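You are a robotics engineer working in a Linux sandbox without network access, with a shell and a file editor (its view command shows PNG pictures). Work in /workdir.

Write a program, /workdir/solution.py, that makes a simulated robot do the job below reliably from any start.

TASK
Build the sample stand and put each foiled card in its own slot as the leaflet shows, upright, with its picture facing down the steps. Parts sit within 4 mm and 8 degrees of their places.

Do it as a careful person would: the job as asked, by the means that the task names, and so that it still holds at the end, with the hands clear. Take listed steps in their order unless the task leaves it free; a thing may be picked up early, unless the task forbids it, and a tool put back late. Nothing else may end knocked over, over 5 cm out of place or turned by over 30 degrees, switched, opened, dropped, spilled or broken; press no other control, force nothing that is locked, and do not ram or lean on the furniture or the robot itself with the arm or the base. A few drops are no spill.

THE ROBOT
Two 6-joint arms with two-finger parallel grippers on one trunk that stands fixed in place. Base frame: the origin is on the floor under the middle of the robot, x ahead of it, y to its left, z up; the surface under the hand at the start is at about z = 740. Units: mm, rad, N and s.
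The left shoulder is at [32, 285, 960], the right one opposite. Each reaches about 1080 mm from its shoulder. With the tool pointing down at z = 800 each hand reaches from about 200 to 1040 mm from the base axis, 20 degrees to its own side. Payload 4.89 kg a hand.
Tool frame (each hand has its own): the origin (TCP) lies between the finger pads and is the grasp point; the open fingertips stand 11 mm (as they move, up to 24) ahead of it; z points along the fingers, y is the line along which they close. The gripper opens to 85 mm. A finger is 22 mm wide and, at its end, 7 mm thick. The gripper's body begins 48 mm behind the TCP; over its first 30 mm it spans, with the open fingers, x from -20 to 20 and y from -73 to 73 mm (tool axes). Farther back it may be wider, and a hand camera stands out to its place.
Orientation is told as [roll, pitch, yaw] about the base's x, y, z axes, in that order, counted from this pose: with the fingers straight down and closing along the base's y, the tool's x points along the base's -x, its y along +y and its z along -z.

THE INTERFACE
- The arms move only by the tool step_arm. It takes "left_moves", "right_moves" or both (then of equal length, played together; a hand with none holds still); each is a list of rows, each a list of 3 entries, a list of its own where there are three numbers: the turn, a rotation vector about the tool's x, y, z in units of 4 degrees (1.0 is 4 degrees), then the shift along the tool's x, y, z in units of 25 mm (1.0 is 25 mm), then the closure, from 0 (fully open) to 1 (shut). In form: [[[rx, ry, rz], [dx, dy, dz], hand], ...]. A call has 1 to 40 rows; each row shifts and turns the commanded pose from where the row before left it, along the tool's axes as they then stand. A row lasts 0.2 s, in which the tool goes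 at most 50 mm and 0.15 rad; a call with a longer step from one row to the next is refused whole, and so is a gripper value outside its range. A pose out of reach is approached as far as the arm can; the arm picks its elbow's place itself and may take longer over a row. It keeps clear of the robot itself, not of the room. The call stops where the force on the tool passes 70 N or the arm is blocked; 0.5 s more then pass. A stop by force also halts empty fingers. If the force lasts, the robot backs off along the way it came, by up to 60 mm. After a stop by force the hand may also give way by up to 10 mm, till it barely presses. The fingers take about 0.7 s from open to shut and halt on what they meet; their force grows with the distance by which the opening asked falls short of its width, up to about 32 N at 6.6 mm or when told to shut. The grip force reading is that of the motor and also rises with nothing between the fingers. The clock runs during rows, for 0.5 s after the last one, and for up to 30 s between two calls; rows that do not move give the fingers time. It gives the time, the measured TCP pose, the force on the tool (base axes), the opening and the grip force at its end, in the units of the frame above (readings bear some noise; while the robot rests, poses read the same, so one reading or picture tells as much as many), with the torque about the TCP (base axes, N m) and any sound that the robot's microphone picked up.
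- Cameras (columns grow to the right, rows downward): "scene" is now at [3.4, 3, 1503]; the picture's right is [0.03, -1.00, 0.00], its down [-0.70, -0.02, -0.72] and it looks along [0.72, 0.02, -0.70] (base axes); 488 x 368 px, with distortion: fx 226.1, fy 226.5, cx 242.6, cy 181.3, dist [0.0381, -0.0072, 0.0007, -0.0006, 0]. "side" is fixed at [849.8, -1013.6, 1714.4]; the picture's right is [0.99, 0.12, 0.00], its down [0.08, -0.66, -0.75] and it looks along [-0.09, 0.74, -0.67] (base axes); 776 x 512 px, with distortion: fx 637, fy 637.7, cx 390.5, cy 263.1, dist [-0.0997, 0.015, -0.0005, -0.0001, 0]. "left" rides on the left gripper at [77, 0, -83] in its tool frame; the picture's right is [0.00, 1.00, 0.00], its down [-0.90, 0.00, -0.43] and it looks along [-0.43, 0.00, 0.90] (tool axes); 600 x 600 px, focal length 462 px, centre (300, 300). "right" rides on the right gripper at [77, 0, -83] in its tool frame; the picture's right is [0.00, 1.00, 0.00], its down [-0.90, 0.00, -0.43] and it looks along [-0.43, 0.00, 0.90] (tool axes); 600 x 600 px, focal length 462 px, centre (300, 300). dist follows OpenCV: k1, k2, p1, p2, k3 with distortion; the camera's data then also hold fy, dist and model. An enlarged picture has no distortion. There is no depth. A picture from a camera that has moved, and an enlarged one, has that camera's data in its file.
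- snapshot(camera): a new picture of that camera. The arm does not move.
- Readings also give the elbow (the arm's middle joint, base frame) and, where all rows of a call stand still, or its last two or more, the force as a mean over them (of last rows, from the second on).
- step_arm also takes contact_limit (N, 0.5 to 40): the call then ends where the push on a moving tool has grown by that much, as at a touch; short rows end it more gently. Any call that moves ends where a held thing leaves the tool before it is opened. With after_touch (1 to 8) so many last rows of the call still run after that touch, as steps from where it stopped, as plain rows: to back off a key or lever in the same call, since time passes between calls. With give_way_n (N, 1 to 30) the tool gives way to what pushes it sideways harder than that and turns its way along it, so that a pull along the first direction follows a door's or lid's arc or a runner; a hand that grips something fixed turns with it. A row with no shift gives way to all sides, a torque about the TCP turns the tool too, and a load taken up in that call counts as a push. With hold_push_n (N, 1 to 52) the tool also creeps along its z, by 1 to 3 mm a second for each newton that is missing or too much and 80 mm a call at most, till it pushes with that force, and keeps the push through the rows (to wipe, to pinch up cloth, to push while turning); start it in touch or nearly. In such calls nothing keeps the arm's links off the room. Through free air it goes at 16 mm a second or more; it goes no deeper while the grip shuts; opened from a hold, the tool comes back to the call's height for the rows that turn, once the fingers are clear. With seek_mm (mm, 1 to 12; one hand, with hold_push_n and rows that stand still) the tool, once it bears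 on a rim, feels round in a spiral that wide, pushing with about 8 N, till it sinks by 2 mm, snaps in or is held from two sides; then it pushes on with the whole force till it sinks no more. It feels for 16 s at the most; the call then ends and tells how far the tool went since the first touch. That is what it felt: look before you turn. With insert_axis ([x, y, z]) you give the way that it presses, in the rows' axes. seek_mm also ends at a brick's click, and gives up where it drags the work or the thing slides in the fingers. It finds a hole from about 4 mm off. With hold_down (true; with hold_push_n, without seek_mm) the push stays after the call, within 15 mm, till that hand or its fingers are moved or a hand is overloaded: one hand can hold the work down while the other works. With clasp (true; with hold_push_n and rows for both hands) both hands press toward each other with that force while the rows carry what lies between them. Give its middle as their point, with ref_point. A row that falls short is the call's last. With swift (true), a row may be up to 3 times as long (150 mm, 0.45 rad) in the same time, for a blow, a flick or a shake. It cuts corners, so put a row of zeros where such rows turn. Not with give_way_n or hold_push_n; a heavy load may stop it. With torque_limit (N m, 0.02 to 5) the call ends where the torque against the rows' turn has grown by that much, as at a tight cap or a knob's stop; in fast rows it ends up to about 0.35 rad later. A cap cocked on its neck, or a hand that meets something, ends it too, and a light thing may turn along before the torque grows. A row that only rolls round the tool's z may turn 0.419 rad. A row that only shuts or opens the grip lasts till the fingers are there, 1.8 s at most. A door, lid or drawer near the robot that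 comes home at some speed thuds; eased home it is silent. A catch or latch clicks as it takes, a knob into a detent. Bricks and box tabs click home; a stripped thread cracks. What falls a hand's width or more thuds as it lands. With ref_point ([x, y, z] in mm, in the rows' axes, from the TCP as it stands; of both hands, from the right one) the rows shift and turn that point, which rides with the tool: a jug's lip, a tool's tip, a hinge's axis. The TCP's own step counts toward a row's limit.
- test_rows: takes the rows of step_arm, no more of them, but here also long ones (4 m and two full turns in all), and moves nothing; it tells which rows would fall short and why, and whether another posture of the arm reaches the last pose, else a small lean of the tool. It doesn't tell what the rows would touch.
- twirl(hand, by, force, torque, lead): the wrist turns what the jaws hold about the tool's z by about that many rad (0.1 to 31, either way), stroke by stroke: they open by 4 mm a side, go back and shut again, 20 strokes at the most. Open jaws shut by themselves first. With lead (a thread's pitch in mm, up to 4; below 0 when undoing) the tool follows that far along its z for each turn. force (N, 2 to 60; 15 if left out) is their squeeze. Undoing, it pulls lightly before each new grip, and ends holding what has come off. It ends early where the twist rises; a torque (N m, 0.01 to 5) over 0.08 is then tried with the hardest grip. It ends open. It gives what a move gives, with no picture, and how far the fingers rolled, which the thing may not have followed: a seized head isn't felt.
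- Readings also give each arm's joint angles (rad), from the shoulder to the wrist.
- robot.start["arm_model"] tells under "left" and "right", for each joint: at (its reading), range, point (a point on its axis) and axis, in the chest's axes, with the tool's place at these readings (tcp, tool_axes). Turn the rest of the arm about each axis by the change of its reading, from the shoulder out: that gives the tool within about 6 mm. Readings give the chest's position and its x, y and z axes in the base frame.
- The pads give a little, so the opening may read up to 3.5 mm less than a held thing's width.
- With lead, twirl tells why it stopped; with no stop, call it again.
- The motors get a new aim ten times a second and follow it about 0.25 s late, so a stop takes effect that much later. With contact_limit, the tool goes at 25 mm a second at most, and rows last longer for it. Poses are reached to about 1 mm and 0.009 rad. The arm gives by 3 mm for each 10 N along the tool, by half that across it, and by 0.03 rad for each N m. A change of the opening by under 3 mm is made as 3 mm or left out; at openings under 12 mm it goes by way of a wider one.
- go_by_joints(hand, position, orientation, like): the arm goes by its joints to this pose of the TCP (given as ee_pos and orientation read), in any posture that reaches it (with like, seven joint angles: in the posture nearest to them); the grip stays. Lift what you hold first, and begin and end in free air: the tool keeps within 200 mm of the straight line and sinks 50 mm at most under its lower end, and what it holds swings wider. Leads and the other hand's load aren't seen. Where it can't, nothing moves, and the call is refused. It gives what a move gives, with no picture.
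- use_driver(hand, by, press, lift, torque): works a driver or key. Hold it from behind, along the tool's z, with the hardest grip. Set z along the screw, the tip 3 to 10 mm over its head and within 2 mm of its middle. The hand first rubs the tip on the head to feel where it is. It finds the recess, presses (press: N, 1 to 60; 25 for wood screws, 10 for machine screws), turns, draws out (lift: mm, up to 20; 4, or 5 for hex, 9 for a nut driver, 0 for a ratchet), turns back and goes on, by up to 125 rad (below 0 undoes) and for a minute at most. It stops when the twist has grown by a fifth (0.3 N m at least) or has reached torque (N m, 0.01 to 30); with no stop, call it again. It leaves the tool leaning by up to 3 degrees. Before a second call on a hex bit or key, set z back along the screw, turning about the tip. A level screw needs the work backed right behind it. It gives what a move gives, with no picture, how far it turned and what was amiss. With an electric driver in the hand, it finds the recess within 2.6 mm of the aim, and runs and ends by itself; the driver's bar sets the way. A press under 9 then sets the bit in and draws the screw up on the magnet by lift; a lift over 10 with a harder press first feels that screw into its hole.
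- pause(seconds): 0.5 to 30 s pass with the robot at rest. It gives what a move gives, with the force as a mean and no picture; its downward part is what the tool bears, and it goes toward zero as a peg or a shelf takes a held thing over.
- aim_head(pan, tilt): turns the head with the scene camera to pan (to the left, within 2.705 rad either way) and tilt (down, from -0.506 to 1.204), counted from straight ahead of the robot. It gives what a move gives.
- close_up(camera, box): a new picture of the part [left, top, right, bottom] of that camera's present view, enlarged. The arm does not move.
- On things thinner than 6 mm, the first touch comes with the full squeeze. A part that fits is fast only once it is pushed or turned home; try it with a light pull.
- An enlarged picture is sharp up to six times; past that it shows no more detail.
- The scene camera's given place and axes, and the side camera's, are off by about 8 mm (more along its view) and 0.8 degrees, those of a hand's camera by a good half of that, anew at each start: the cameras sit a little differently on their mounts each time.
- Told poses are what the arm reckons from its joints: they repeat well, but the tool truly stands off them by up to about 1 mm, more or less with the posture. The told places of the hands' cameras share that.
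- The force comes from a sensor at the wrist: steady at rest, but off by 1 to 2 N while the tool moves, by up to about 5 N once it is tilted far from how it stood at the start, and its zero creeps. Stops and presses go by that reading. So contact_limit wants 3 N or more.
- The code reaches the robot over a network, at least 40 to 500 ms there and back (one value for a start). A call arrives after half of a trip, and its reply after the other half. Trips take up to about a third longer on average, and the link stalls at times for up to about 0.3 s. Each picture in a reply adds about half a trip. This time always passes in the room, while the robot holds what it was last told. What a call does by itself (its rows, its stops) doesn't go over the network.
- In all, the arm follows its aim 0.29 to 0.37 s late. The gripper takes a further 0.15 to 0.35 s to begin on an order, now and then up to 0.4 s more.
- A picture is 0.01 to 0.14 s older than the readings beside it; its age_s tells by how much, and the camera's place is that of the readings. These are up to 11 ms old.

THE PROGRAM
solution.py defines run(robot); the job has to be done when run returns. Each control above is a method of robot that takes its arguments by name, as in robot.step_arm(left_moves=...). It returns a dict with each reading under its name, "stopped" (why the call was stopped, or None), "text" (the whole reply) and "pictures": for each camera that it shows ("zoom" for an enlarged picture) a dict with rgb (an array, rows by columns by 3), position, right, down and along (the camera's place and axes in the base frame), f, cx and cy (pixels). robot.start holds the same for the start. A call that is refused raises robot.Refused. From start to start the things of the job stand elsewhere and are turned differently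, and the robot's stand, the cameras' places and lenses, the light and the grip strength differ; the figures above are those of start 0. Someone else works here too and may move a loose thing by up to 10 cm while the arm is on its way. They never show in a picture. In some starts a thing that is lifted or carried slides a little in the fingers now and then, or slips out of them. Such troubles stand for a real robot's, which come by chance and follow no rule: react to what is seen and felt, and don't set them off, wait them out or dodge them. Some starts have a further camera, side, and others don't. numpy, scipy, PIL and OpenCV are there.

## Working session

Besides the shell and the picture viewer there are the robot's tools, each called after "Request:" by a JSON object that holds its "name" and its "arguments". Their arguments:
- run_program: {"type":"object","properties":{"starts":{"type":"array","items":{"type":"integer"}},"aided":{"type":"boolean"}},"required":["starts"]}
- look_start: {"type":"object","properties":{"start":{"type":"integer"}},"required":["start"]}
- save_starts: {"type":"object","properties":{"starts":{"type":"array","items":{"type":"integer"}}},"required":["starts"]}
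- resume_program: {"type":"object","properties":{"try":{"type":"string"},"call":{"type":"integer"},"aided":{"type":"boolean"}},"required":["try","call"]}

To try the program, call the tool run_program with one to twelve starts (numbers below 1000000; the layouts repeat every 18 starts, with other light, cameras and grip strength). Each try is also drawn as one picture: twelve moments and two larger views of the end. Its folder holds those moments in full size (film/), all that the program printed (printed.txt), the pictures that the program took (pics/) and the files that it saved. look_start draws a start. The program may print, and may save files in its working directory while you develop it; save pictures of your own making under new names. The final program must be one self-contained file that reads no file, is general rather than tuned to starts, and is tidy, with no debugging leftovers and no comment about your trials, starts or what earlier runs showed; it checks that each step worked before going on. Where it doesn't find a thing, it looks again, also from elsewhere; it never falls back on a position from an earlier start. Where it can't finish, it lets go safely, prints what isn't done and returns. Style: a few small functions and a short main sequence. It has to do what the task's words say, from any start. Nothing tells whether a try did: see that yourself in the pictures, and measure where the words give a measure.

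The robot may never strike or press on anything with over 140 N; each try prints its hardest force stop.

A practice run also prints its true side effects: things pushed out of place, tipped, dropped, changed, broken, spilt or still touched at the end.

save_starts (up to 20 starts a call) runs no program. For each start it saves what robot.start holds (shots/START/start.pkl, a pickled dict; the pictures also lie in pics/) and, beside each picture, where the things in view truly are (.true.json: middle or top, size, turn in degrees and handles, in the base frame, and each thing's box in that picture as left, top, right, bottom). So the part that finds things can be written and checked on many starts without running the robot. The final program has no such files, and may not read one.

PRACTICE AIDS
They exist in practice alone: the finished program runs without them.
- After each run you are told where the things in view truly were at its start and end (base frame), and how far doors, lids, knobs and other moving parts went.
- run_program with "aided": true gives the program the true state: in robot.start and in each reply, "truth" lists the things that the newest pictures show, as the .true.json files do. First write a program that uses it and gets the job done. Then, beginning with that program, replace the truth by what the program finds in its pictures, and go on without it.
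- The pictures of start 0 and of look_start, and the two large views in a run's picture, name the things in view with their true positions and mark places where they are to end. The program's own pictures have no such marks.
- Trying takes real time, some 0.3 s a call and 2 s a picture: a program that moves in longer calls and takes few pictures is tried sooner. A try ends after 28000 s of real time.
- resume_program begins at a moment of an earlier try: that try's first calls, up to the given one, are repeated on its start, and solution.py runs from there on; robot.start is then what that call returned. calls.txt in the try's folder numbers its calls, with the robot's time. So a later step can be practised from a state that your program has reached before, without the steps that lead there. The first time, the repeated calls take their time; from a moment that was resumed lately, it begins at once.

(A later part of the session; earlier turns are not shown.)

```bash
cd /workdir && sed -n 420,900p core.py
```

```text
        _, score, _, at = cv2.minMaxLoc((2 * edge - inner - outer) * CELL ** 2 / (40 * shape.size[:2].sum()))
        found.append((score, yaw, (warp @ (*at, 1))[::-1] * CELL + GRID[0, 0]))
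    score, yaw, place = max(found, key=lambda each: each[0])
    if score < 0.3:
        raise Trouble(f"the {shape.name} is not in sight")
    return Thing(shape, shift(*place, z) @ turn(z=yaw))


def find_board_and_plinth(view):
    """The board is the warm patch on the table, the plinth the grey one on the board."""
    rgb = sample(view.rgb, view.project(np.dstack([GRID, np.full(GRID.shape[:2], TABLE_Z + 20)])))
    rgb = cv2.GaussianBlur(rgb, (0, 0), 1.5)
    warm, green = warmth(rgb), rgb[..., 1]
    grey = np.median(warm[green > 60])
    wood = (warm > grey + 0.14) & (green > 50)
    pale = (warm < grey + 0.06) & (green > 0.55 * np.median(green[wood]))
    return [slab(wood, BOARD, TABLE_Z), slab(pale, PLINTH, TABLE_Z + 12)]


# Warmth, rosiness and brightness as tones() measures them, counted from those of the board.
TONES = {"wood": (-0.1, 0.36, -0.35), "black": (-0.37, 0.28, -0.45), "blue": (-1.0, 0.44, -0.28), "cream": (-0.23, 0.08, 0)}


def tones(rgb):
    return np.log(rgb + 8.0) @ np.array([[1, 2, 0], [0, -4, 0.35], [-1, 2, 0]])


def evidence(view, things, colour):
    """A coarse picture of the known things' distance, and of whether a pixel has this colour (1) or theirs (-1)."""
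    rays = view.rays()
    seen = tones(cv2.medianBlur(view.rgb.astype(np.uint8), 5)[1::3, 1::3]).reshape(-1, 3)
    depths = entries(view.camera[:3, 3], rays.reshape(-1, 3), view.blockers(things))
    front = np.where(np.isfinite(depths.min(0)), depths.argmin(0), -1)
    usual, sought = seen.copy(), np.median(seen[(front == 0) | (front == 1)], axis=0) + TONES[colour]
    for solid in np.unique(front):
        usual[front == solid] = np.median(seen[front == solid], axis=0)
    votes = np.clip((np.minimum(norm(seen - usual, axis=1), 0.4) - norm(seen - sought, axis=1)) / 0.15, -1, 1)
    votes *= np.clip(norm(usual - sought, axis=1) / 0.1 - 1.5, 0, 1) * np.where(front < 0, 0.25, 1)
    return np.c_[np.minimum(depths.min(0), 2000), votes].reshape(*rays.shape[:2], 2).astype(np.float32)


def votes_for(view, picture, points):
    """The evidence at points that nothing known hides."""
    depth, votes = np.moveaxis(sample(picture, (view.project(points) - 1) / 3), -1, 0)
    return votes * ((points - view.camera[:3, 3]) @ view.camera[:3, 2] < depth + 5)


def coverage(pictures, shape, centres, spins):
    """For each of these poses of a shape, the evidence summed over its outlines in all views."""
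    axes, total = spins.as_matrix(), 0
    points = centres[:, None] + shape.filling() @ axes.swapaxes(1, 2)
    for view, picture in pictures.items():
        sight = centres - view.camera[:3, 3]
        area = abs(sight[:, None] @ axes)[:, 0] @ (1 / shape.size) / norm(sight, axis=1)
        total += area * votes_for(view, picture, points).mean(1)
    return total


def proposals(views, things, shape, colour):
    """Distinct poses, best first, in which a shape covers its colour in the views; they are bred from random ones."""
    pictures, brood = {view: evidence(view, things, colour) for view in views}, 40
    places = apply(things[0].pose, CHANCE.uniform((-190, -390, 5), (190, 390, 180), (500, 400, 3)))
    votes = np.array([votes_for(view, picture, places) for view, picture in pictures.items()])
    support = np.minimum(votes, 2 * votes).sum(0)
    places = places.reshape(-1, 3)[np.argsort(-support.ravel())]
    centres = places[np.sort(np.unique(places[:9000] // 25, axis=0, return_index=True)[1])[:120]]
    spins = Rotation.random(len(centres), CHANCE)
    for scale in (90, 45, *np.geomspace(25, 1.2, 26)):
        steps, turns = CHANCE.normal(0, 1, (2, len(centres), brood, 3)) * np.reshape((min(scale, 15), scale), (2, 1, 1, 1))
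        turns[:, 1:7] += np.vstack([90 * np.eye(3), 180 * np.eye(3)])
        steps[:, 0] = turns[:, 0] = 0
        spins = spins[np.arange(len(centres)).repeat(brood)] * Rotation.from_rotvec(turns.reshape(-1, 3), degrees=True)
        centres = (centres[:, None] + steps).reshape(-1, 3)
        scores = coverage(pictures, shape, centres, spins)
        best = scores.reshape(-1, brood).argmax(1) + np.arange(0, len(scores), brood)
        best = best[np.argsort(-scores[best])][:max(25, int(0.9 * len(best)))]
        centres, spins = centres[best], spins[best]
    return [shift(*centre) @ turn(*spins[k].as_rotvec(degrees=True)) @ shift(*-shape.middle)
            for k, centre in enumerate(centres) if (norm(centres[:k] - centre, axis=1) > 7).all()]


def face(views, thing, things, points):
    """The colours at points on a thing's face, from the view that shows it best, and which of them it shows."""
    points, faces = apply(thing.pose, points), []
    for view in views:
        pixels = view.project(points)
        seen = ~hidden(points.reshape(-1, 3), view.camera[:3, 3], view.blockers(things)).reshape(points.shape[:2])
        size = cv2.contourArea(pixels[[0, 0, -1, -1], [0, -1, -1, 0]].astype(np.float32))
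        seen &= view.contains(pixels) & (size > 0.3 * seen.size)
        faces.append((seen.mean() ** 6 * size, sample(view.rgb, pixels) / np.percentile(view.rgb[..., 1], 70), seen))
    return max(faces, key=lambda each: each[0])[1:]


def agreement(values, pattern, seen):
    """Above 0 where what is seen of a face follows a pattern, below 0 where it does not."""
    if seen.mean() < 0.3 or np.ptp(pattern[seen] * 1) * np.ptp(values[seen]) == 0:
        return 0
    return (np.corrcoef(values[seen], pattern[seen])[0, 1] - 0.3) * seen.mean()


def likeness(views, card, things):
    """How well a card's face agrees with each colour, and with each motif over its underline."""
    x, z = np.meshgrid(np.arange(23, -24, -1), np.arange(71, 12, -1))
    colours, seen = face(views, card, things, np.stack([x, np.full(x.shape, 1.2), z], -1))
    if not seen.any():
        return Counter()
    foil = norm(colours - median_filter(colours, (21, 21, 1), mode="nearest"), axis=2)
    foil = gaussian_filter(np.minimum(foil, np.percentile(foil[seen], 93)), 1.2)
    radius, rise, line = np.hypot(x, z - 49.5), abs(z - 49.5), (abs(z - 19.5) < 2) & (abs(x) < 21)
    motifs = {"wreath": abs(radius - 14.5) < 3,
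              "star": (radius < 6) | ((radius < 17) & (np.minimum(abs(x), rise) < 1.5)),
              "flower": (np.hypot(x, z - 57) < 8) | ((abs(x) < 9) & (abs(z - 35 - abs(x) / 2) < 2.5))}
    paper = np.median(colours[seen], axis=0)
    scores, blue = {name: agreement(foil, mask | line, seen) for name, mask in motifs.items()}, -3 * warmth(paper)
    return {**scores, "blue": blue, "cream": paper[0] - blue / 2, "black": 0.7 - paper[2] - blue / 2}


def marks(views, part, things):
    """How well the views bear out a card's motif, or a rail's slots, on the side where they should be."""
    if part.shape is CARD:
        return likeness(views, part, things)[part.label[1]]
    x, y = np.meshgrid(np.arange(-90, 91, 2), np.arange(-7, 8))
    colours, seen = face(views, part, things, np.stack([x, y, np.full(x.shape, 18.2)], -1))
    return agreement(-colours.sum(2), abs(y) < 2, seen)


def twins(part):
    """A card or a rail in each of the poses that have the same outline."""
    middle = shift(*part.shape.middle)
    return [Thing(part.shape, part.pose @ middle @ flip @ inv(middle), label=part.label) for flip in FLIPS[part.shape]]


def turn_to_marks(views, part, things):
    """Of the poses with the same outline, gives a card or a rail the one that its marks speak for."""
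    part.pose = max(twins(part), key=lambda t: marks(views, t, things) + 0.03 * t.pose[2, 2] - 0.02 * t.pose[0, 2]).pose


def label_cards(views, cards, labels, things):
    """Shares the labels out among the cards so that they agree best with the faces, and with what was known."""
    table = []
    for card in cards:
        scores = [likeness(views, twin, things) for twin in (twins(card) if card.label else [card])]
        table.append([max(score[colour] + score[motif] for score in scores) + 0.1 * (card.label == (colour, motif))
                      for colour, motif in labels])
    for i, j in zip(*linear_sum_assignment(np.reshape(table, (len(cards), len(labels))), maximize=True)):
        cards[i].label = labels[j]


# ---------------------------------------------------------------- the robot

class Hand:
    """One arm with its gripper and camera."""

    def __init__(self, start, name):
        self.name, self.side = name, 1 if name == "left" else -1
        self.shoulder = np.add(start["arm_model"][name]["point"][0], start["chest position"])
        self.mount = Thing(None, HAND_CAMERA)
        self.home = shift(560, self.side * 430, TABLE_Z + 290) @ DOWN
        self.closure = 0.0
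        self.read(start)

    def read(self, reply):
        self.pose = shift(*reply[self.name + "_ee_pos"])
        self.pose[:3, :3] = Rotation.from_euler("xyz", reply[self.name + "_orientation"]).as_matrix() @ DOWN[:3, :3]
        self.opening = max(0.0, reply[self.name + "_gripper_width"])

    def posture(self, pose):
        """The reach that is left at a pose, and the angle of the last joint there."""
        wrist = pose[:3, 3] - 242 * pose[:3, 2] - self.shoulder
        bearing = np.radians(heading(wrist)) + self.side * np.arcsin(127 / max(norm(wrist[:2]), 127))
        axis = np.array([-np.sin(bearing), np.cos(bearing), 0])
        link = np.cross(pose[:3, 2], axis)
        link /= norm(link)
        spare = 817 - norm(np.cross(wrist - 100 * link, axis))
        return spare, np.degrees(np.arctan2(pose[:3, 1] @ link, -pose[:3, 0] @ link))

    def spare(self, pose):
        """The reach left at a pose, above it and behind it; none near the last joint's stop or the wall on the left."""
        spare, roll = self.posture(pose)
        near = (self.posture(each)[0] for each in (shift(z=LIFT) @ pose, pose @ shift(z=-55)))
        return min(spare, *near) if abs(roll) < 165 and apply(pose, (0, 0, -330))[1] < 530 else 0

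    def strain(self, pose):
        """The cost of working at a pose near the end of the arm's reach; endless if the wrist would lie too low."""
        spare = self.spare(pose) if pose[2, 2] < -0.64 else 0
        return max(0, 40 - spare) ** 2 / 30 if spare > 5 else np.inf

    def drawn_in(self, pose, margin=15):
        """The pose, moved toward the shoulder as far as it takes to reach it."""
        inward = self.shoulder[:2] - pose[:2, 3]
        for _ in range(60):
            if self.posture(pose)[0] > margin:
                break
            pose = shift(*5 * inward / norm(inward)) @ pose
        return pose

    def rows(self, poses, stride):
        """step_arm rows that lead from the present pose through the given ones."""
        rows, now = [], self.pose
        for goal in poses:
            spin, way = spin_of(inv(now) @ goal), goal[:3, 3] - now[:3, 3]
            count = int(max(norm(way) / stride, norm(spin) / 8)) + 1
            for _ in range(count):
                rows.append([(spin / count / 4).tolist(), (way @ now[:3, :3] / count / 25).tolist(), self.closure])
                now = shift(*way / count) @ now @ turn(*spin / count)
        return rows


class Bench:
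    """The robot and what it knows of the things on the table."""

    def __init__(self, robot):
        self.robot = robot
        self.left, self.right = self.hands = [Hand(robot.start, name) for name in ("left", "right")]
        self.head = np.eye(4)   # how the head's camera stands off its told pose
        self.board = self.plinth = None
        self.things = []
        self.built = {}   # the parts in the stand, by their place
        self.focus = np.array([800, 0])   # where a part was last handled or found
        self.surveys, self.surveyed = 0, False
        self.slides_left = 10

    def other(self, hand):
        return self.right if hand is self.left else self.left

    def nearest(self, point):
        """Both hands, first the one on a point's side."""
        return self.hands if point[1] > 0 else self.hands[::-1]

    def loose(self, *shapes):
        return [t for t in self.things if t.shape in shapes and t not in self.built.values()]

    def todo(self):
        return [place for place in PLACES if place not in self.built]

    def step(self, hand, rows, **options):
        """Plays rows and returns why they were stopped, if they were."""
        for first in range(0, len(rows), 40):
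            reply = self.robot.step_arm(**{hand.name + "_moves": rows[first:first + 40]}, **options)
            for each in self.hands:
                each.read(reply)
            if reply["stopped"]:
                return reply["stopped"]
        return None

    def move(self, hand, *poses, stride=40):
        stopped = self.step(hand, hand.rows(poses, stride) + [[[0, 0, 0], [0, 0, 0], hand.closure]])
        if stopped:
            raise Trouble(f"the {hand.name} hand was stopped: {stopped}")

    def feel(self, hand, pose, stride):
        """Goes toward a pose in short rows until it touches something; returns the distance left."""
        self.step(hand, hand.rows([pose], stride), contact_limit=TOUCH)
        return apart(hand.pose, pose)[0]

    def seek(self, hand):
        """Presses the held part lightly on a rim and feels round until it sinks in."""
        self.step(hand, [[[0, 0, 0], [0, 0, 0], hand.closure]] * 3, hold_push_n=8, seek_mm=1.5,
                  insert_axis=(-hand.pose[2, :3]).tolist())

    def grip(self, hand, opening):
        hand.closure = float(np.clip(1 - opening / 85, 0, 1))
        self.step(hand, [[[0, 0, 0], [0, 0, 0], hand.closure]] * 2)

    def look(self, hand):
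        return View(self.robot.snapshot(camera=hand.name)["pictures"][hand.name], hand.pose, hand.mount, self.hands)

    def watch(self, point, width):
        """An enlarged picture from the head of a field about this wide round a point."""
        scene = self.robot.start["pictures"]["scene"]
        camera = shift(*scene["position"])
        camera[:3, :3] = Rotation.from_matrix(np.c_[scene["right"], scene["down"], scene["along"]]).as_matrix()
        view = View(scene, camera, Thing(None, self.head), self.hands)
        size = np.array(scene["rgb"].shape[1::-1])
        field = size * np.clip(width / norm(point - camera[:3, 3]) * view.focal / size[0], 1 / 6, 1)
        corner = np.clip(view.project(point) - field / 2, 0, size - field)
        reply = self.robot.close_up(camera="scene", box=np.rint([*corner, *corner + field]).astype(int).tolist())
        return View(reply["pictures"]["zoom"], camera, view.mount, self.hands)

    def obstacles(self, skip, hands=()):
        placed = [(t.world(), t.shape.boxes) for t in self.things if t not in skip]
        return solids(placed + [(hand.pose, gripper_boxes(hand.opening)) for hand in hands] + [(np.eye(4), TABLE)])


# ---------------------------------------------------------------- moving about

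def paths(hand, start, goal):
    """Ways between two poses, lowest first: up, across while turning about the vertical, and down."""
    swing = (heading(goal[:2, 1]) - heading(start[:2, 1]) + 180) % 360 - 180
    tilt = spin_of(inv(start) @ turn(z=-swing) @ goal)
    wanted = hand.posture(start)[1] - hand.posture(goal)[1]
    swing = min((swing - 360, swing, swing + 360), key=lambda s: abs(s - wanted))
    for rise, bow in itertools.product((0, 20, 45, 75, 110), (0, 1, -1)):
        height = max(start[2, 3], goal[2, 3]) + rise
        count = int(max(norm(goal[:2, 3] - start[:2, 3]) / 30, abs(swing) / 7.5, norm(tilt) / 7.5)) + 1
        path = []
        for t in np.linspace(0, 1, count + 1):
            share = np.clip((t * (1 + abs(bow)) - (bow < 0), t * (1 + abs(bow)) - (bow > 0)), 0, 1)
            pose = turn(z=swing * t) @ start @ turn(*tilt * t)
            pose[:3, 3] = *start[:2, 3] + share * (goal[:2, 3] - start[:2, 3]), height
            path.append(hand.drawn_in(pose, min(12, hand.posture(start)[0] - 1, hand.posture(goal)[0] - 1)))
        yield path + [goal]


def free(path, load, obstacles, margin):
    """Whether boxes that ride with the tool keep off the obstacles all along a path."""
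    for a, b in zip(path, path[1:]):
        for t in np.linspace(1, 0, int(norm(b[:3, 3] - a[:3, 3]) / 20) + 1, endpoint=False):
            tool = shift(*(t - 1) * (b[:3, 3] - a[:3, 3])) @ b
            if gap(solids([(tool @ pose, boxes) for pose, boxes in load]), obstacles) < margin:
                return False
    return True


def route(hand, start, goal, load, obstacles, sag=0):
    """The first way that keeps clear, or as clear as its own ends are, with room for the load to sag on the way across."""
    ends = min(gap(solids([(end @ pose, boxes) for pose, boxes in load]), obstacles) for end in (start, goal))
    for path in paths(hand, start, goal):
        across = [shift(z=-sag) @ pose for pose in path[:-1]]
        if (all(abs(hand.posture(pose)[1]) < 173 for pose in path) and free(across[:1] + across, load, obstacles, 12)
                and all(free(leg, load, obstacles, min(ends - 1, 4)) for leg in ([start, path[0]], path[-2:]))):
            return path
    return None


def travel(bench, hand, goal, opening=None, sag=0):
    """Takes a hand to a pose through free air, setting empty fingers to an opening on the way."""
    held = [t for t in bench.things if t.holder is hand]
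    load = gripper(hand.opening, opening or hand.opening) + [(t.pose, t.shape.boxes) for t in held]
    path = route(hand, hand.pose, goal, load, bench.obstacles(held, [bench.other(hand)]), sag)
    if path is None:
        raise Trouble(f"no free way for the {hand.name} hand")
    if opening:
        hand.closure = max(0.0, 1 - opening / 85)
    bench.move(hand, *path)


def park(bench, *hands):
    for hand in hands:
        if apart(hand.pose, hand.home)[0] > 20:
            travel(bench, hand, hand.home)


def visit(bench, hand, base, stations):
    """Views from stations given as (x, y, z, yaw, lean) from a base, with the other hand out of the way."""
    park(bench, bench.other(hand))
    views = []
    for x, y, z, yaw, lean in stations:
        travel(bench, hand, hand.drawn_in(base @ shift(x, y, z) @ turn(z=yaw) @ turn(y=-lean) @ DOWN, 25), 85)
        views.append(bench.look(hand))
    return views


# ---------------------------------------------------------------- the stand

def supports(bench, place):
    """The things that the part at a place goes into; None for one that is not in the stand yet."""
    shape, index = place[:2]
    if shape is CHEEK:
        return [bench.plinth]
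    return [bench.built.get(under) for under in ([(CHEEK, 1), (CHEEK, -1)] if shape is RAIL else [(RAIL, index)])]


def seat(bench, place):
    """The pose of the part at a place, from where its supports were last seen."""
    (shape, index), under = place[:2], [thing.pose for thing in supports(bench, place)]
    if shape is CHEEK:
        return shift(*apply(under[0], (0, index * PEG_SPAN, 18 - GROOVE))) @ turn(z=heading(under[0][:2, 0]))
    if shape is CARD:
        ends = sorted(apply(under[0], [(-1, 0, 18), (1, 0, 18)]), key=lambda end: -end @ bench.plinth.pose[:3, 1])
        along = (1 - place[2]) * SLOT_PITCH
    else:
        ends, along = [apply(pose, (STEPS[index][0], 0, STEPS[index][1])) for pose in under], 0
    return shift(*np.mean(ends, 0)) @ turn(z=heading(ends[0] - ends[1])) @ shift(along, 0, -SLOT * (shape is CARD))


def seated(bench, place, part):
    """Whether a part sits in its place; a rail may do so either way round."""
    middle = shift(*part.shape.middle)
    error = inv(seat(bench, place) @ middle) @ part.pose @ middle
    angle = min(norm(spin_of(error @ turn(z=yaw))) for yaw in (0, 180 * (part.shape is RAIL)))
    return (abs(error[:3, 3]) < (3.5, 5.5, 3.5)).all() and angle < 7


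def wanted(place):
    return LEAFLET[place[1]][place[2]] if place[0] is CARD else None


def describe(place):
    if place[0] is CHEEK:
        return "left cheek" if place[1] > 0 else "right cheek"
    return " ".join([*(wanted(place) or ()), place[0].name, f"of step {place[1] + 1}"])


# ---------------------------------------------------------------- the survey

SURE = 0.73                             # the share of its edges that leaves no doubt about a find
MARKED = 0.08                           # the least by which marks() bears out a part's face
LYING = (8, 8, 0.5, 0.2, 0.2, 5)        # doubts along and about a thing's axes, for fit()
TUMBLED = (6, 6, 6, 8, 8, 8)
STANDING = (1.5, 1.5, 0.5, 0.4, 0.3, 0.5)
SLOTTED = (2, 2, 0.5, 1, 0.5, 1)
HELD = {CHEEK: (0.02, 0.1, 3, 0.2, 0.02, 0.1), RAIL: (3, 0.1, 3, 0.2, 3, 0.1), CARD: (3, 0.1, 3, 0.2, 3, 0.1)}
HEAD = (0.5, 0.5, 0.5, 0.15, 0.15, 0.05)
LEFT_STATIONS = [(-60, 200, 290, 0, -15), (-130, 310, 260, 0, 0)]   # over the board's half where the wood lies
LENGTHWISE = [shift(x) for x in (0, -13, 13)]   # starting poses for search()
SLID = [shift(x, 0, -z) for z in range(0, 56, 8) for x in (0, -9, 9)[:3 if z < 10 else 1]] + [turn(y=-8), turn(y=8)]


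def calibrate(bench, hand):
    """Looks at the plinth from three sides to find how the hand's camera really sits."""
    side = hand.side
    views = visit(bench, hand, bench.plinth.pose, [(-50, side * 120, 220, -side * 90, 0),
                                                   (-130, side * 40, 230, 0, 0), (-50, side * 40, 200, side * 90, -10)])
    plinth, pads = bench.plinth, Thing(OPEN_PADS, np.eye(4), hand)
    board = inv(plinth.pose) @ bench.board.pose
    hand.mount.pose = HAND_CAMERA
    loose = {plinth: (30, 30, 0.01, 0.02, 0.02, 4), hand.mount: (4, 4, 6, 0.6, 0.6, 0.6)}
    search(views, [plinth], loose, around(24), (20, 12, 6, 3))
    search(views, [plinth], loose, around(7), (6, 3, 1.5, 0))
    loose = {plinth: (3, 3, 1, 0.02, 0.02, 1), hand.mount: (2, 2, 2, 0.4, 0.4, 0.4)}
    if min(fit(views, [plinth, pads], loose, [pads], (4, 2, 1, 0)).values()) < 0.65:
        raise Trouble("the plinth was not recognised")
    bench.board.pose = plinth.pose @ board
    return views


def upright(bench, pose):
    """The pose of a part that stands level on the board at this place."""
    return shift(*pose[:2, 3], bench.board.pose[2, 3] + 12.5) @ turn(z=heading(pose[:2, 0]))


def level(bench, part):
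    distance, angle = apart(part.pose, upright(bench, part.pose))
    return distance < 3 and angle < 4


def identify(bench, views, shape, label, pose):
    """The part that fits the views best near a proposed pose, and its share."""
    part, rolls = Thing(shape, pose, label=label), [turn(x=a) for a in (0, 30, 60)]
    part.pivot, things = shift(*shape.middle), bench.things + [part]
    share = search(views, things, {part: TUMBLED}, rolls if shape is RAIL else rolls[:1], (12, 5, 2, 0))
    if share > 0.25:
        if shape is not CHEEK:
            turn_to_marks(views, part, things)
        share = search(views, things, {part: TUMBLED}, LENGTHWISE)
    part.pivot = np.eye(4)
    if level(bench, part):
        part.pose = upright(bench, part.pose)
        share = fit(views, things, {part: LYING})[part]
    return part, min(share, SURE) if shape is CARD and marks(views, part, things) < MARKED else share


def overlaps(part, others):
    """Whether a part cuts through another of its kind, or is that one found once more."""
    return any(gap(solids([(part.pose, part.shape.boxes)]), solids([(t.pose, t.shape.boxes)])) < -5
               or norm(apply(part.pose, part.shape.middle) - apply(t.pose, t.shape.middle)) < 12 for t in others)


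def lacking(bench):
    """The shape and the label of each part that is not known to be anywhere."""
    needed = Counter((place[0], wanted(place)) for place in PLACES)
    return list((needed - Counter((t.shape, t.label) for t in bench.things)).elements())


def find_part(bench, views, shape, label, least):
    """Adds the best find of a part of this kind to the known things, if the views bear out this share of it."""
    best = None
    for pose in proposals(views, bench.things, shape, label[0] if label else "wood")[:6]:
        part, share = identify(bench, views, shape, label, pose)
        if share > least and not overlaps(part, [t for t in bench.things if t.shape is shape]):
            best, least = part, share
        if best and least > SURE:
            break
    if best:
        bench.things.append(best)
        bench.focus = best.pose[:2, 3]


def find_lacking(bench, views):
    """Finds the parts that are plain to see first, since they help to tell what hides the others."""
```

```bash
cd /workdir && sed -n 900,1470p core.py
```

```text
    """Finds the parts that are plain to see first, since they help to tell what hides the others."""
    for least in (SURE, SURE, 0.55):
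        for shape, label in lacking(bench)[::-1]:
            find_part(bench, views, shape, label, least)


def find_slotted(bench, views, least):
    """Adds the lacking cards that stand in a slot of the rack or of the stand, and tells the loose cards apart."""
    places, known = [place for place in bench.todo() if place[0] is CARD], bench.loose(CARD)
    poses = [bench.board.pose @ shift(x, y, 12) @ turn(z=90) for x, y in RACK_SLOTS]
    poses += [seat(bench, place) for place in places if all(supports(bench, place))]
    cards = [Thing(CARD, pose) for pose in poses if len(known) < len(places)]
    cards = [card for card in cards if not overlaps(card, known)]
    shares = fit(views, bench.things + cards, dict.fromkeys(cards, SLOTTED), reaches=(6, 3, 1.5, 0))
    cards = [card for card in sorted(cards, key=shares.get, reverse=True) if shares[card] > least]
    bench.things += cards[:len(places) - len(known)]
    label_cards(views, bench.loose(CARD), [wanted(place) for place in places], bench.things)


def overview(bench):
    return bench.watch(np.array([830, 0, TABLE_Z]), 1150)


def rack_views(bench):
    return visit(bench, bench.right, bench.board.pose, [(-20, -265, 220, 0, 0), (-130, -265, 210, 0, 0)])


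def survey(bench):
    """Finds the board, the plinth and the parts, and how the cameras sit; a second attempt looks from elsewhere."""
    for hand in bench.hands:
        bench.move(hand, *next(paths(hand, hand.pose, hand.home)))
    whole, bench.things, bench.surveys = overview(bench), [], bench.surveys + 1
    first = [whole] if bench.surveys % 2 else visit(bench, bench.right, shift(z=TABLE_Z), [(620, -50, 500, 0, 0)])
    bench.board, bench.plinth = bench.things = find_board_and_plinth(first[0])
    fit(first, bench.things, dict.fromkeys(bench.things, (20, 20, 0.01, 0.01, 0.01, 4)), reaches=(25, 8, 3))
    left = calibrate(bench, bench.left)
    left += visit(bench, bench.left, bench.board.pose, LEFT_STATIONS)
    right, rack = calibrate(bench, bench.right), rack_views(bench)
    search(left + right + rack, bench.things, {bench.board: (20, 20, 3, 0.05, 0.05, 3)},
           [shift(y=y) for y in (0, -35, 35)], (25, 8, 3, 0))
    find_slotted(bench, rack, 0.45)
    if len(bench.loose(CARD)) < 6:
        raise Trouble("the rack of cards was not recognised")
    fit([whole], bench.things, {whole.mount: (8, 8, 8, 1, 1, 1)}, [bench.board, bench.plinth], (60, 15, 5))
    find_lacking(bench, left + right + [whole])
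    fit([whole], bench.things, {whole.mount: (3, 3, 3, 0.3, 0.3, 0.3)}, bench.things)
    bench.head, bench.surveyed = whole.mount.pose, True


def inspect(bench):
    """Looks at the stand from the front and strikes off the topmost parts that do not sit in their places."""
    views = visit(bench, bench.right, bench.plinth.pose, [(-150, -20, 250, 0, 25)])
    park(bench, *bench.hands)
    views.append(bench.watch(apply(bench.plinth.pose, (0, 0, 70)), 380))
    loose = {t: SLOTTED if t.shape is CARD else STANDING for t in (bench.plinth, *bench.built.values())}
    shares = fit(views, bench.things, {**loose, views[-1].mount: HEAD})
    bearing = [thing for place in bench.built for thing in supports(bench, place)]
    bench.built = {place: part for place, part in bench.built.items()
                   if part in bearing or shares[part] > 0.4 and seated(bench, place, part)}
    return views


def look_round(bench, point):
    """Views of a point on the board from several sides."""
    point = bench.board.pose[:2, 3] + np.clip(point - bench.board.pose[:2, 3], (-130, -290), (130, 290))
    stations = [(*apply(turn(z=yaw), (-110, 0, 230)), yaw, 15) for yaw in (-100, 0, 100)] + [(0, 0, 230, 0, -15)]
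    views = visit(bench, bench.nearest(point)[0], shift(*point, TABLE_Z + 12), stations)
    park(bench, *bench.hands)
    return views + [bench.watch(np.r_[point, TABLE_Z + 40], 450)]


def look_again(bench):
    """Checks the stand and the loose parts, and finds anew those that are not where they were."""
    views = inspect(bench)
    if any(place[0] is not CARD for place in bench.todo()):
        views += visit(bench, bench.left, bench.board.pose, LEFT_STATIONS + [(-40, 120, 280, -90, 0)])
    views += rack_views(bench) + look_round(bench, bench.focus) + [overview(bench)]
    shares = fit(views, bench.things, dict.fromkeys(bench.loose(CHEEK, RAIL, CARD), SLOTTED))
    bench.things = [t for t in bench.things if t not in shares or shares[t] > 0.65
                    or t.shape is CARD and shares[t] > 0.45 and marks(views, t, bench.things) > MARKED]
    find_lacking(bench, views)
    find_slotted(bench, views, 0.6)
    for part in bench.loose(RAIL, CARD):
        turn_to_marks(views, part, bench.things)


# ---------------------------------------------------------------- choosing a grip

# For each shape its grips: how awkward it is, a frame whose y is the closing line, the places (x, z) in that frame
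# that the fingertips may reach down to, the best first, and how far the tool may lean.
GRIPS = {CHEEK: [(0, turn(), [(10, 24)], 45), (100, turn(), [(10, 24), (48, 10), (48, 55), (-45, 10)], 180),
                 (100, shift(44) @ turn(z=90), [(-3, 58), (3, 58)], 180),
                 *((100, shift(z=28) @ turn(x=roll), [(-17, -3)], 45) for roll in (90, -90))],
         RAIL: [(abs(roll), shift(z=9) @ turn(x=roll) @ shift(z=-9), [(x, 3) for x in (0, 30, -30, 60, -60, 100, -100)], 45)
                for roll in (0, 90, -90, 180)],
         CARD: [(0, turn(), [(0, z) for z in (19, 28, 38, 50, 58, 63)], 180),
                (20, turn(), [(x, z) for z in (33, 8, 58) for x in (-18, 18)], 180)]}


SCOOP_PITCH = 25   # how steeply the tool points down to scoop up a lying card


def width(shape, hold):
    """How wide a shape is between the pads of a tool at this pose in its frame."""
    x, y, z = apply(inv(hold), shape.points).T
    return 2 * abs(y[(abs(x) < 11) & (z < 21)]).max(initial=shape.size.min() / 2)


def opening_for(shape, hold):
    return np.clip(width(shape, hold) + 9, 14, 85)


@functools.cache
def holds(shape, step=7.5):
    """Tool poses in a shape's frame that hold it by two flat sides, each with how awkward it is, the best first."""
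    found = []
    for base, grip, places, most in GRIPS[shape]:
        for (x, z), lean, yaw in itertools.product(places, np.arange(-most, most + 1, step), (0, 180)):
            tips = grip @ shift(x, 0, z + 10 * abs(np.sin(np.radians(lean)))) @ turn(z=yaw) @ turn(y=-lean) @ DOWN
            hold = tips @ shift(z=-fingertip(min(width(shape, tips @ shift(z=-21)), 85)))
            if gap(solids([(hold, gripper_boxes(opening_for(shape, hold)))]), solids([(turn(), shape.boxes)])) > 1.5:
                found.append((base + norm(np.subtract((x, z), places[0])) ** 2 / 150 + max(lean, -2 * lean) / 3, hold))
    return sorted(found, key=lambda each: each[0])


def resting(part):
    """The poses that a part may be gripped as: a rail may be reversed, and rolls square in the closing fingers."""
    if part.shape is not RAIL:
        return [(0, part.pose)]
    return [(2 * abs(roll), shift(z=abs(roll) / 3.3) @ part.pose @ turn(z=yaw) @ shift(z=9) @ turn(x=roll) @ shift(z=-9))
            for yaw in (0, 180) for roll in (0, 10, -10, 20, -20)]


def liftable(shape, pose, others):
    """Whether nothing lies on a part at this pose."""
    return all(gap(solids([(shift(z=z) @ pose, shape.boxes)]), others) > -2 for z in (14, 25, LIFT))


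def room(shape, pose, tool, others):
    """Whether the fingers can open and close round a part at a pose without meeting anything else."""
    hold = inv(pose) @ tool
    return free([tool, tool], gripper(width(shape, hold), opening_for(shape, hold)), others, 1)


def can_set(shape, goal, hand, hold, others):
    return hand.strain(goal @ hold) < np.inf and room(shape, goal, goal @ hold, others)


def picks(bench, part, goal=None):
    """The hand, the hold and the tool's pose for each way to grip a part and take it to a goal, the easiest first."""
    options, poses, others = [], resting(part), bench.obstacles([part])
    for (cost, hold), hand in itertools.product(holds(part.shape), bench.hands):
        at_goal = 0 if goal is None else hand.strain(goal @ hold)
        for extra, pose in poses if at_goal < np.inf else ():
            options.append((cost + extra + max(at_goal, hand.strain(pose @ hold)), hand, hold, pose @ hold))
    for cost, hand, hold, tool in sorted((option for option in options if option[0] < np.inf), key=lambda each: each[0]):
        load = gripper(width(part.shape, hold)) + [(inv(hold), part.shape.boxes)]
        if room(part.shape, part.pose, tool, others) and (goal is None or (
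                can_set(part.shape, goal, hand, hold, others)
                and route(hand, shift(z=LIFT) @ tool, shift(z=LIFT) @ goal @ hold, load, others, SAG[part.shape]))):
            yield cost, hand, hold, tool


def meeting(bench, shape, first, second, slack=0):
    """A pose of a part in front of the stand at which the two hands can have these holds on it at once, if any."""
    if first[0] is second[0] or abs(first[1][:3, 2] @ second[1][:3, 2]) > 0.55 + 0.1 * slack:
        return None
    left, right = (dict([first[:2], second[:2]])[hand] for hand in bench.hands)
    if gap(*(solids([(hold, gripper_boxes(opening_for(shape, hold)))]) for hold in (left, right))) < 3 - 2.5 * slack:
        return None
    between = frame((left + right)[:3, 3] / 2, (right - left)[:3, 2], -(left + right)[:3, 2])
    for yaw in (0, 30, -30):
        pose = shift(bench.plinth.pose[0, 3] - 120, 0, TABLE_Z + 230) @ turn(z=yaw) @ inv(between)
        if min(bench.left.spare(pose @ left), bench.right.spare(pose @ right)) > 30:
            return pose
    return None


def relay(bench, part, starts, goal):
    """The shortest chain of hands and holds from one of the starts, through hand-overs, to one that suits a goal."""
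    shape, others, chains = part.shape, bench.obstacles([part]), [[start] for start in starts]
    ends = [(hand, hold) for _, hold in holds(shape) for hand in bench.hands if can_set(shape, goal, hand, hold, others)]
    for _ in range(3):
        for end, chain in itertools.product(ends, chains):
            if meeting(bench, shape, chain[-1], end) is not None:
                return chain + [end]
        longer = [next((chain + [(hand, hold)] for chain in chains if meeting(bench, shape, chain[-1], (hand, hold)) is not None), None)
                  for _, hold in holds(shape, 15) for hand in bench.hands]
        chains = [chain for chain in longer if chain]
    return None


def free_spots(bench, part):
    """Places on the board with room to set a part down."""
    others = solids([(t.pose, t.shape.boxes) for t in bench.things if t not in (part, bench.board)])
    for margin, y, yaw, x in itertools.product((22, 12), (220, 270, 170, 330, 245, 195, 295), (0, 60, 120), (-20, 30, -80, 80)):
        spot = shift(x, y, 12) @ turn(z=yaw)
        if ((abs(apply(spot, part.shape.points)[:, :2]) < BOARD.size[:2] / 2).all()
                and gap(solids([(bench.board.pose @ spot, part.shape.boxes)]), others) > margin):
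            yield bench.board.pose @ spot


def rim(lean):
    """In a card's frame, a tool at the middle of its top edge, or of the edge this far round, that points into it."""
    return shift(*CARD.middle) @ turn(y=lean) @ shift(z=CARD.size[0 if lean % 180 else 2] / 2) @ DOWN


def scoops(bench, card):
    """The hand, the hold and the tool's pose for each way to get one open finger under an edge of a lying card."""
    others, pads = bench.obstacles([card]), [(np.eye(4), gripper_boxes(85)[[4, 8]])]
    for lean, yaw, hand in itertools.product((0, 90, -90, 180), (0, 180), bench.nearest(card.pose[:, 3])):
        edge = card.pose @ rim(lean) @ turn(z=yaw)
        up, pitch = np.sign(edge[2, 1]), SCOOP_PITCH + np.degrees(np.arcsin(edge[2, 2]))
        tool = edge @ turn(x=up * pitch) @ shift(0, up * 40, -4)
        way = [tool @ shift(z=-APPROACH[CARD] - 20), tool, shift(*8 * tool[:2, 2]) @ tool]
        if (abs(edge[2, 1]) > 0.85 and tool[0, 2] > 0.7 and hand.spare(tool) > 30 and free(way, pads, others, -1)
                and free([shift(z=12) @ pose for pose in way], gripper(85, 2), others, 1)):
            yield hand, rim(lean) @ turn(z=yaw), tool


def drags(bench, card):
    """The hand, its opening and its way for each means to drag a lying card to the rack's or the board's front."""
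    others, board, middle = bench.obstacles([card]), bench.board.pose, apply(card.pose, CARD.middle)
    _, y, z = apply(inv(board), middle)
    front, lanes, lying = -149, (y, y - 50, y + 50), card.pose
    now = shift(*middle) @ turn(z=heading(card.pose[:2, 2]))
    spots = [(0, 0), (25, 0), (-25, 0), (0, 16), (0, -16)]
    on_rack = [spot for spot in spots if (abs(apply(inv(board) @ now, (*spot, 0))[:2] - RACK) < (128, 83)).all()]
    if on_rack:   # pressed there, it lies flat on the rack even if it hangs over the edge
        now, z = shift(z=25 - z) @ now, 25
        front, lanes, lying = -114, (-265, -300, -230), now @ frame((-37.5, 0, 0), (0, 0, 1), (1, 0, 0))
    presses = [(spot, yaw) for spot in on_rack or spots for yaw in (90, -90, 0, 180) if not spot[yaw % 180 == 0]]
    for (spot, yaw), lean, lane, hand in itertools.product(presses, (0, 90, -90, 180), lanes, bench.nearest(middle)):
        opening = 48 if yaw % 180 else 30
        press = shift(*spot, fingertip(opening) + 2) @ turn(z=yaw) @ DOWN
        start, goal = now @ press, board @ shift(front + norm(spot), lane, z) @ turn(z=180 + lean) @ press
        load = gripper(opening) + [(inv(start) @ shift(z=2) @ lying, CARD.boxes)]
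        for path in itertools.islice(paths(hand, start, goal), 3 * (min(map(hand.spare, (start, goal))) > 10)):
            if abs(lane) < 335 and free(path, load, others, 0):
                yield hand, opening, path


def pokes(bench, card):
    """The hand, its opening and its way for each means to push a tilted card, high up, off what it leans on."""
    others, board = bench.obstacles([card]), bench.board.pose
    downhill = card.pose[:2, 1] * np.sign(card.pose[2, 1]) / norm(card.pose[:2, 1])
    spots = [card.pose @ rim(lean) @ shift(along) for lean in (0, 90, -90, 180) for along in (0, 20, -20)]
    spots = sorted((spot for spot in spots if spot[:2, 2] @ downhill > -0.3), key=lambda spot: -spot[2, 3])
    for spot, length, lean, yaw, z, hand in itertools.product(
            spots, (70, 40), (0, 25, -25), (0, 180, 90, -90), (15, 27, 33), bench.nearest(card.pose[:, 3])):
        opening = 8 if yaw % 180 else 30
        behind = shift(*spot[:2, 3], board[2, 3] + z + abs(lean) / 5) @ turn(z=heading(spot[:2, 2])) @ shift(-18)
        start = behind @ turn(z=yaw) @ turn(y=lean) @ shift(z=fingertip(opening)) @ DOWN
        way = behind[:2, 0] + downhill / 2
        push = shift(*length * way / norm(way))
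        load = gripper(opening) + [(inv(start) @ shift(z=5) @ card.pose, CARD.boxes)]
< truncated 37 characters > + 2 and min(hand.spare(start), hand.spare(push @ start)) > 10
                and (abs(apply(inv(board) @ push @ card.pose, CARD.middle)[:2]) < BOARD.size[:2] / 2 - 8).all()
                and gap(solids(load[:1]), solids(load[1:])) > 0 and free([start, start, push @ start], load, others, 1.5)):
            yield hand, opening, [start, push @ start]


# ---------------------------------------------------------------- picking and placing

def holding(hand, shape, hold):
    return -1.5 < hand.opening - width(shape, hold) < 3


def grasp(bench, part, hand, hold, tool):
    """Brings the open fingers round a part and shuts them on it."""
    bench.move(hand, tool @ shift(z=-APPROACH[part.shape]), stride=15)
    if bench.feel(hand, tool, 3) > 3.5:
        raise Trouble(f"the fingers met something beside the {part.shape.name}")
    bench.grip(hand, 0)
    if not holding(hand, part.shape, hold):
        raise Trouble(f"the {part.shape.name} is not in the grip")
    error = inv(hand.pose) @ tool
    part.pose = part.grasped = shift(*error[:3, 3] * (1, 0, 1)) @ turn(y=spin_of(error)[1]) @ inv(hold)
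    part.holder = hand


def pick(bench, part, hand, hold, tool):
    """Looks at a part from close by, grips it and lifts it."""
    park(bench, bench.other(hand))
    relative, bench.focus = inv(part.pose) @ tool, part.pose[:2, 3]
    travel(bench, hand, hand.drawn_in(tool @ shift(z=-APPROACH[part.shape] - 30), 5), opening_for(part.shape, relative))
    views = [bench.look(hand)]
    if (search(views, bench.things, {part: LYING}, LENGTHWISE) if level(bench, part) and part.shape is not CARD
            else fit(views, bench.things, {part: SLOTTED}, reaches=(1.5, 0))[part]) < SEEN[part.shape]:
        raise Trouble(f"the {part.shape.name} is not where it was")
    grasp(bench, part, hand, hold, part.pose @ relative)
    part.origin = part.world()
    bench.move(hand, shift(z=LIFT) @ hand.pose, stride=8)


def scoop(bench, card, hand, hold, tool):
    """Slips the lower finger under a lying card's edge, tilts the card up on it, reaches further in and grips."""
    park(bench, bench.other(hand))
    travel(bench, hand, tool @ shift(z=-APPROACH[CARD]), 85)
    bench.feel(hand, tool @ shift(z=-12), 5)
    if bench.feel(hand, tool @ shift(z=4), 0.8) > 8:
        raise Trouble("the finger did not get under the card")
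    bench.feel(hand, shift(*4 * tool[:2, 2], 1.5) @ hand.pose, 1)
    bench.move(hand, shift(z=12) @ hand.pose, stride=2)
    bench.grip(hand, 24)
    bench.feel(hand, hand.pose @ shift(z=30), 2)
    bench.grip(hand, 0)
    if not holding(hand, CARD, hold):
        raise Trouble("the card is not in the grip")
    card.origin, bench.focus = card.pose, card.pose[:2, 3]
    card.pose, card.grasped, card.holder = inv(hold), inv(hold), hand
    bench.move(hand, shift(z=LIFT) @ hand.pose, stride=8)


def slide(bench, card):
    """Slides a card toward where it lies flat and can be scooped up; tells whether there was a way."""
    tilt = np.degrees(np.arccos(abs(card.pose[2, 1])))
    for hand, opening, path in itertools.chain(pokes(bench, card) if tilt > 6 else (), drags(bench, card) if tilt < 45 else ()):
        park(bench, bench.other(hand))
        travel(bench, hand, hand.drawn_in(shift(z=65) @ path[0], 5), opening)
        bench.feel(hand, shift(z=6) @ path[0], 4)
        press = {"hold_push_n": 5} if bench.feel(hand, shift(z=-10) @ path[0], 1) > 1.5 else {}
        way = [shift(z=hand.pose[2, 3] - path[0][2, 3]) @ pose for pose in path]
        bench.step(hand, hand.rows([hand.pose] * 3 + way, 6), contact_limit=12, **press)
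        card.pose = hand.pose @ inv(way[0]) @ card.pose
        bench.focus = card.pose[:2, 3]
        bench.move(hand, hand.drawn_in(shift(z=65) @ hand.pose, 5), stride=6)
        return True
    return False


def glance(bench, hand, part):
    return [bench.look(hand), bench.watch(part.world()[:3, 3], 330)]


def find_in_fingers(bench, part, views):
    """Finds how far a held part has slid or turned since it was gripped; tells whether it is seen there."""
    hand, part.pose = part.holder, part.grasped
    if not holding(hand, part.shape, inv(part.grasped)):
        raise Trouble(f"the {part.shape.name} has left the fingers")
    part.pivot = inv(part.world()) @ frame(apply(hand.pose, (0, 0, 14)), hand.pose[:3, 1], (0, 0, 1))
    for play in (0.1, 6):   # square between the pads, or else a little askew
        doubts = np.multiply(HELD[part.shape], (1, play) * 3)
        if search(views, bench.things, {part: doubts}, SLID, (8, 3, 0)) > SEEN_HELD[part.shape]:
            return True
        part.pose = part.grasped
    return False


def hand_over(bench, part, taker, hold):
    """Passes a held part to the other hand, unless it has slid too far for that hold."""
    giver, back = part.holder, shift(z=-APPROACH[part.shape] - 30)
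    pose = meeting(bench, part.shape, (giver, inv(part.pose)), (taker, hold))
    travel(bench, giver, pose @ inv(part.pose))
    travel(bench, taker, pose @ hold @ back, opening_for(part.shape, hold))
    if not find_in_fingers(bench, part, [bench.look(taker)] + glance(bench, giver, part)):
        raise Trouble(f"the {part.shape.name} is not seen in the fingers")
    if meeting(bench, part.shape, (giver, inv(part.pose)), (taker, hold), slack=1) is not None:
        grasp(bench, part, taker, hold, part.world() @ hold)
        bench.grip(giver, giver.opening + 12)
        bench.move(giver, giver.pose @ back, stride=12)
    park(bench, bench.other(part.holder))


def pass_on(bench, part, goal):
    """Passes a held part from hand to hand until one holds it so that it can be set at a goal."""
    for _ in range(8):
        now = part.holder, inv(part.pose)
        if can_set(part.shape, goal, *now, bench.obstacles([part])):
            return
        chain = relay(bench, part, [now], goal)
        if not chain:
            break
        hand_over(bench, part, *chain[1])
    raise Trouble(f"the {part.shape.name} cannot be turned upright")


def fetch(bench, part, goals):
    """Gets a part into a hand that can set it at one of the goals, and returns that goal; None if there is no way."""
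    for goal in goals:
        for way in picks(bench, part, goal):
            pick(bench, part, *way[1:])
            return goal
    starts = [way[1:] for way in itertools.islice(picks(bench, part), 30)]
    for goal in goals if starts else ():
        chain = relay(bench, part, starts, goal)
        if chain:
            pick(bench, part, *chain[0])
            pass_on(bench, part, goal)
            return goal
    for way in scoops(bench, part) if part.shape is CARD else ():
        scoop(bench, part, *way)
        pass_on(bench, part, goals[0])
        return goals[0]
    return None


def measure(bench, hand, part, place, earlier):
    """Fits the held part and its supports to new views and to the hand's earlier ones; returns the hand's views."""
    views = earlier + glance(bench, hand, part)
    stand = {**dict.fromkeys(supports(bench, place), STANDING), views[-1].mount: HEAD}
    fit(views, bench.things, stand, reaches=(6, 2.5, 1))
    if not earlier and not find_in_fingers(bench, part, views):
        raise Trouble(f"the {part.shape.name} is not seen in the fingers")
    fit(views, bench.things, {part: HELD[part.shape], **stand}, reaches=(0.7, 0) if part.shape is CARD else (2, 0.7, 0))
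    views[-2].outdated = part
    return views[:-1]


def nudged(hand, part, goal):
    """The tool's pose, whole millimetres and half degrees away as the arm moves, that sets the part best over a goal."""
    feet = [(x * min(part.shape.size[0] / 2, PEG_SPAN), 0, 0) for x in (-1, 1)]
    needed = np.rint(2 * spin_of(goal @ inv(part.world()))) / 2
    options = []
    for extra in itertools.product((0, -0.5, 0.5), repeat=3):
        tool = shift(*hand.pose[:3, 3]) @ turn(*needed + extra) @ shift(*-hand.pose[:3, 3]) @ hand.pose
        misses = apply(goal, feet) - apply(tool @ part.pose, feet)
        way = np.rint(misses.mean(0))
        options.append((abs(misses - way)[:, :2].max() + 0.2 * apart(tool @ part.pose, goal)[1], shift(*way) @ tool))
    return min(options, key=lambda option: option[0])[1]


def lower(bench, hand, part, goal):
    """Lowers the held part from just over its place; tells whether it went in rather than landing on the rim."""
    for height in (6, 4, 2):
        bench.feel(hand, nudged(hand, part, shift(z=DEPTH[part.shape] + height) @ goal), 4)

    def sink(height, stride):
        return bench.feel(hand, shift(z=goal[2, 3] + height - part.world()[2, 3]) @ hand.pose, stride)

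    if sink(DEPTH[part.shape] - 3, 0.5) < 1.6 and sink(-1, 0.8) < 3.5:
        return True
    if part.shape is CHEEK:
        bench.seek(hand)
    return part.shape is CHEEK and sink(-1, 0.8) < 3.5


def insert(bench, hand, part, place):
    """Measures and lowers until the held part is in its place, aiming a little to each side in later attempts."""
    def above(height):
        return shift(z=DEPTH[part.shape] + height) @ seat(bench, place) @ inv(part.pose)

    for aside in ((0, 0), (0, 0), (0, 0.6), (0, -0.6), (0.8, 0), (-0.8, 0)):
        back, sag = above(0)[:2, 0], SAG[part.shape]
        travel(bench, hand, hand.drawn_in(shift(*40 * back / norm(back)) @ above(40 + sag / 2), 5), sag=sag)
        views = measure(bench, hand, part, place, [])
        travel(bench, hand, above(22))
        bench.feel(hand, above(8), 4)
        measure(bench, hand, part, place, views)
        if lower(bench, hand, part, seat(bench, place) @ shift(*aside)):
            return
        bench.move(hand, shift(z=25) @ hand.pose, stride=5)
    raise Trouble(f"the {part.shape.name} does not go into its place")


def let_go(bench, hand, part):
    opening = opening_for(part.shape, inv(part.grasped))
    part.pose, part.holder, part.pivot = part.world(), None, np.eye(4)
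    bench.grip(hand, opening)
    bench.move(hand, hand.drawn_in(shift(z=65) @ hand.pose, 5), stride=12)


def set_down(bench, part, spot):
    """Lowers a held part at a spot until it touches, and lets go."""
    hand = part.holder
    travel(bench, hand, shift(z=LIFT + 15) @ spot @ inv(part.pose), sag=SAG[part.shape])
    find_in_fingers(bench, part, glance(bench, hand, part))
    for height in (22, 18, 15):
        bench.feel(hand, nudged(hand, part, shift(z=height) @ spot), 4)
    bench.feel(hand, shift(z=-24) @ hand.pose, 0.8)
    let_go(bench, hand, part)
    part.pose, bench.focus = spot, spot[:2, 3]


def put_away(bench, part):
    """Sets a held part down where it was picked up or, if the hand cannot, as it hangs on a free part of the board."""
    spot = part.origin
    if not can_set(part.shape, spot, part.holder, inv(part.pose), bench.obstacles([part])):
        points = apply(part.world(), part.shape.points)
        place = next(free_spots(bench, part), spot)[:3, 3]
        spot = shift(*place - (*points.mean(0)[:2], points[:, 2].min())) @ part.world()
    set_down(bench, part, spot)


def seat_part(bench, part, place):
    """Puts a held part into its place, lets go and checks that it sits there."""
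    hand = part.holder
    insert(bench, hand, part, place)
    let_go(bench, hand, part)
    views, bench.focus = glance(bench, hand, part), part.pose[:2, 3]
    loose = {**dict.fromkeys([part] + supports(bench, place), STANDING), views[-1].mount: HEAD}
    if fit(views, bench.things, loose, reaches=(2.5, 1, 0))[part] < 0.4 or not seated(bench, place, part):
        raise Trouble(f"the {describe(place)} does not sit right")
    if part.shape is not CHEEK and marks(views, part, bench.things) < MARKED:
        raise Trouble(f"the {describe(place)} does not show the right side")
    bench.built[place] = part


def fill(bench, place):
    """Takes the right part to a place; tells whether there was a way. Wood that lies badly is first set down better."""
    parts, goal = [part for part in bench.loose(place[0]) if part.label == wanted(place)], seat(bench, place)
    for part in sorted(parts, key=lambda each: (level(bench, each), each.pose[0, 3])):
        if seated(bench, place, part):
            bench.built[place] = part
            return True
        if not all(liftable(part.shape, pose, bench.obstacles([part])) for pose in (part.pose, goal)):
            continue
        if part.shape is not CARD and not (level(bench, part) and next(picks(bench, part, goal), [np.inf])[0] < 45):
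            spot = fetch(bench, part, list(itertools.islice(free_spots(bench, part), 8)))
            if spot is not None:
                set_down(bench, part, spot)
        if fetch(bench, part, [goal]) is not None:
            seat_part(bench, part, place)
            return True
    return False


def retreat(bench):
    """Frees both hands and parks them."""
    for part in [t for t in bench.things if t.holder and not holding(t.holder, t.shape, inv(t.grasped))]:
        bench.focus = part.world()[:2, 3]
        part.pose, part.holder, part.pivot = part.origin, None, np.eye(4)
    held = [t for t in bench.things if t.holder]
    for hand in bench.hands:
        if not any(t.holder is hand for t in held) and apart(hand.pose, hand.home)[0] > 20:
            if hand.closure == 1:
                bench.grip(hand, hand.opening + 10)
            bench.move(hand, hand.drawn_in(hand.pose @ shift(z=-70), 5), stride=12)
            park(bench, hand)
    for part in held:
        bench.move(part.holder, part.holder.drawn_in(shift(z=LIFT) @ part.holder.pose, 5), stride=8)
        put_away(bench, part)
    park(bench, *bench.hands)


def build(bench):
    """Fills the places in the leaflet's order, as far as the parts can be had, and checks the finished stand."""
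    (look_again if bench.surveyed else survey)(bench)
    while todo := bench.todo():
        if not any(fill(bench, place) for place in todo if place[0] is todo[0][0]):
            cards = bench.loose(CARD) if todo[0][0] is CARD and bench.slides_left else []
            if not any(slide(bench, card) for card in cards):
                raise Trouble(f"the {describe(todo[0])} is not in sight or out of reach")
            bench.slides_left -= 1
            look_again(bench)
    inspect(bench)
    if bench.todo():
        raise Trouble(f"the {describe(bench.todo()[0])} is not in its place")


def run(robot):
    bench, setbacks = Bench(robot), []
    while setbacks.count(len(bench.built)) < 4 and len(setbacks) < 15:
        try:
            if setbacks:
                retreat(bench)
            build(bench)
            print("The stand is built and all nine cards are in their slots.")
            return
        except (Trouble, robot.Refused) as trouble:
            print(f"Setback: {trouble}.")
            setbacks.append(len(bench.built))
    try:
        retreat(bench)
    except (Trouble, robot.Refused) as trouble:
        print(f"The hands are not clear: {trouble}.")
    print("Not done:", ", ".join(describe(place) for place in bench.todo()))
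```

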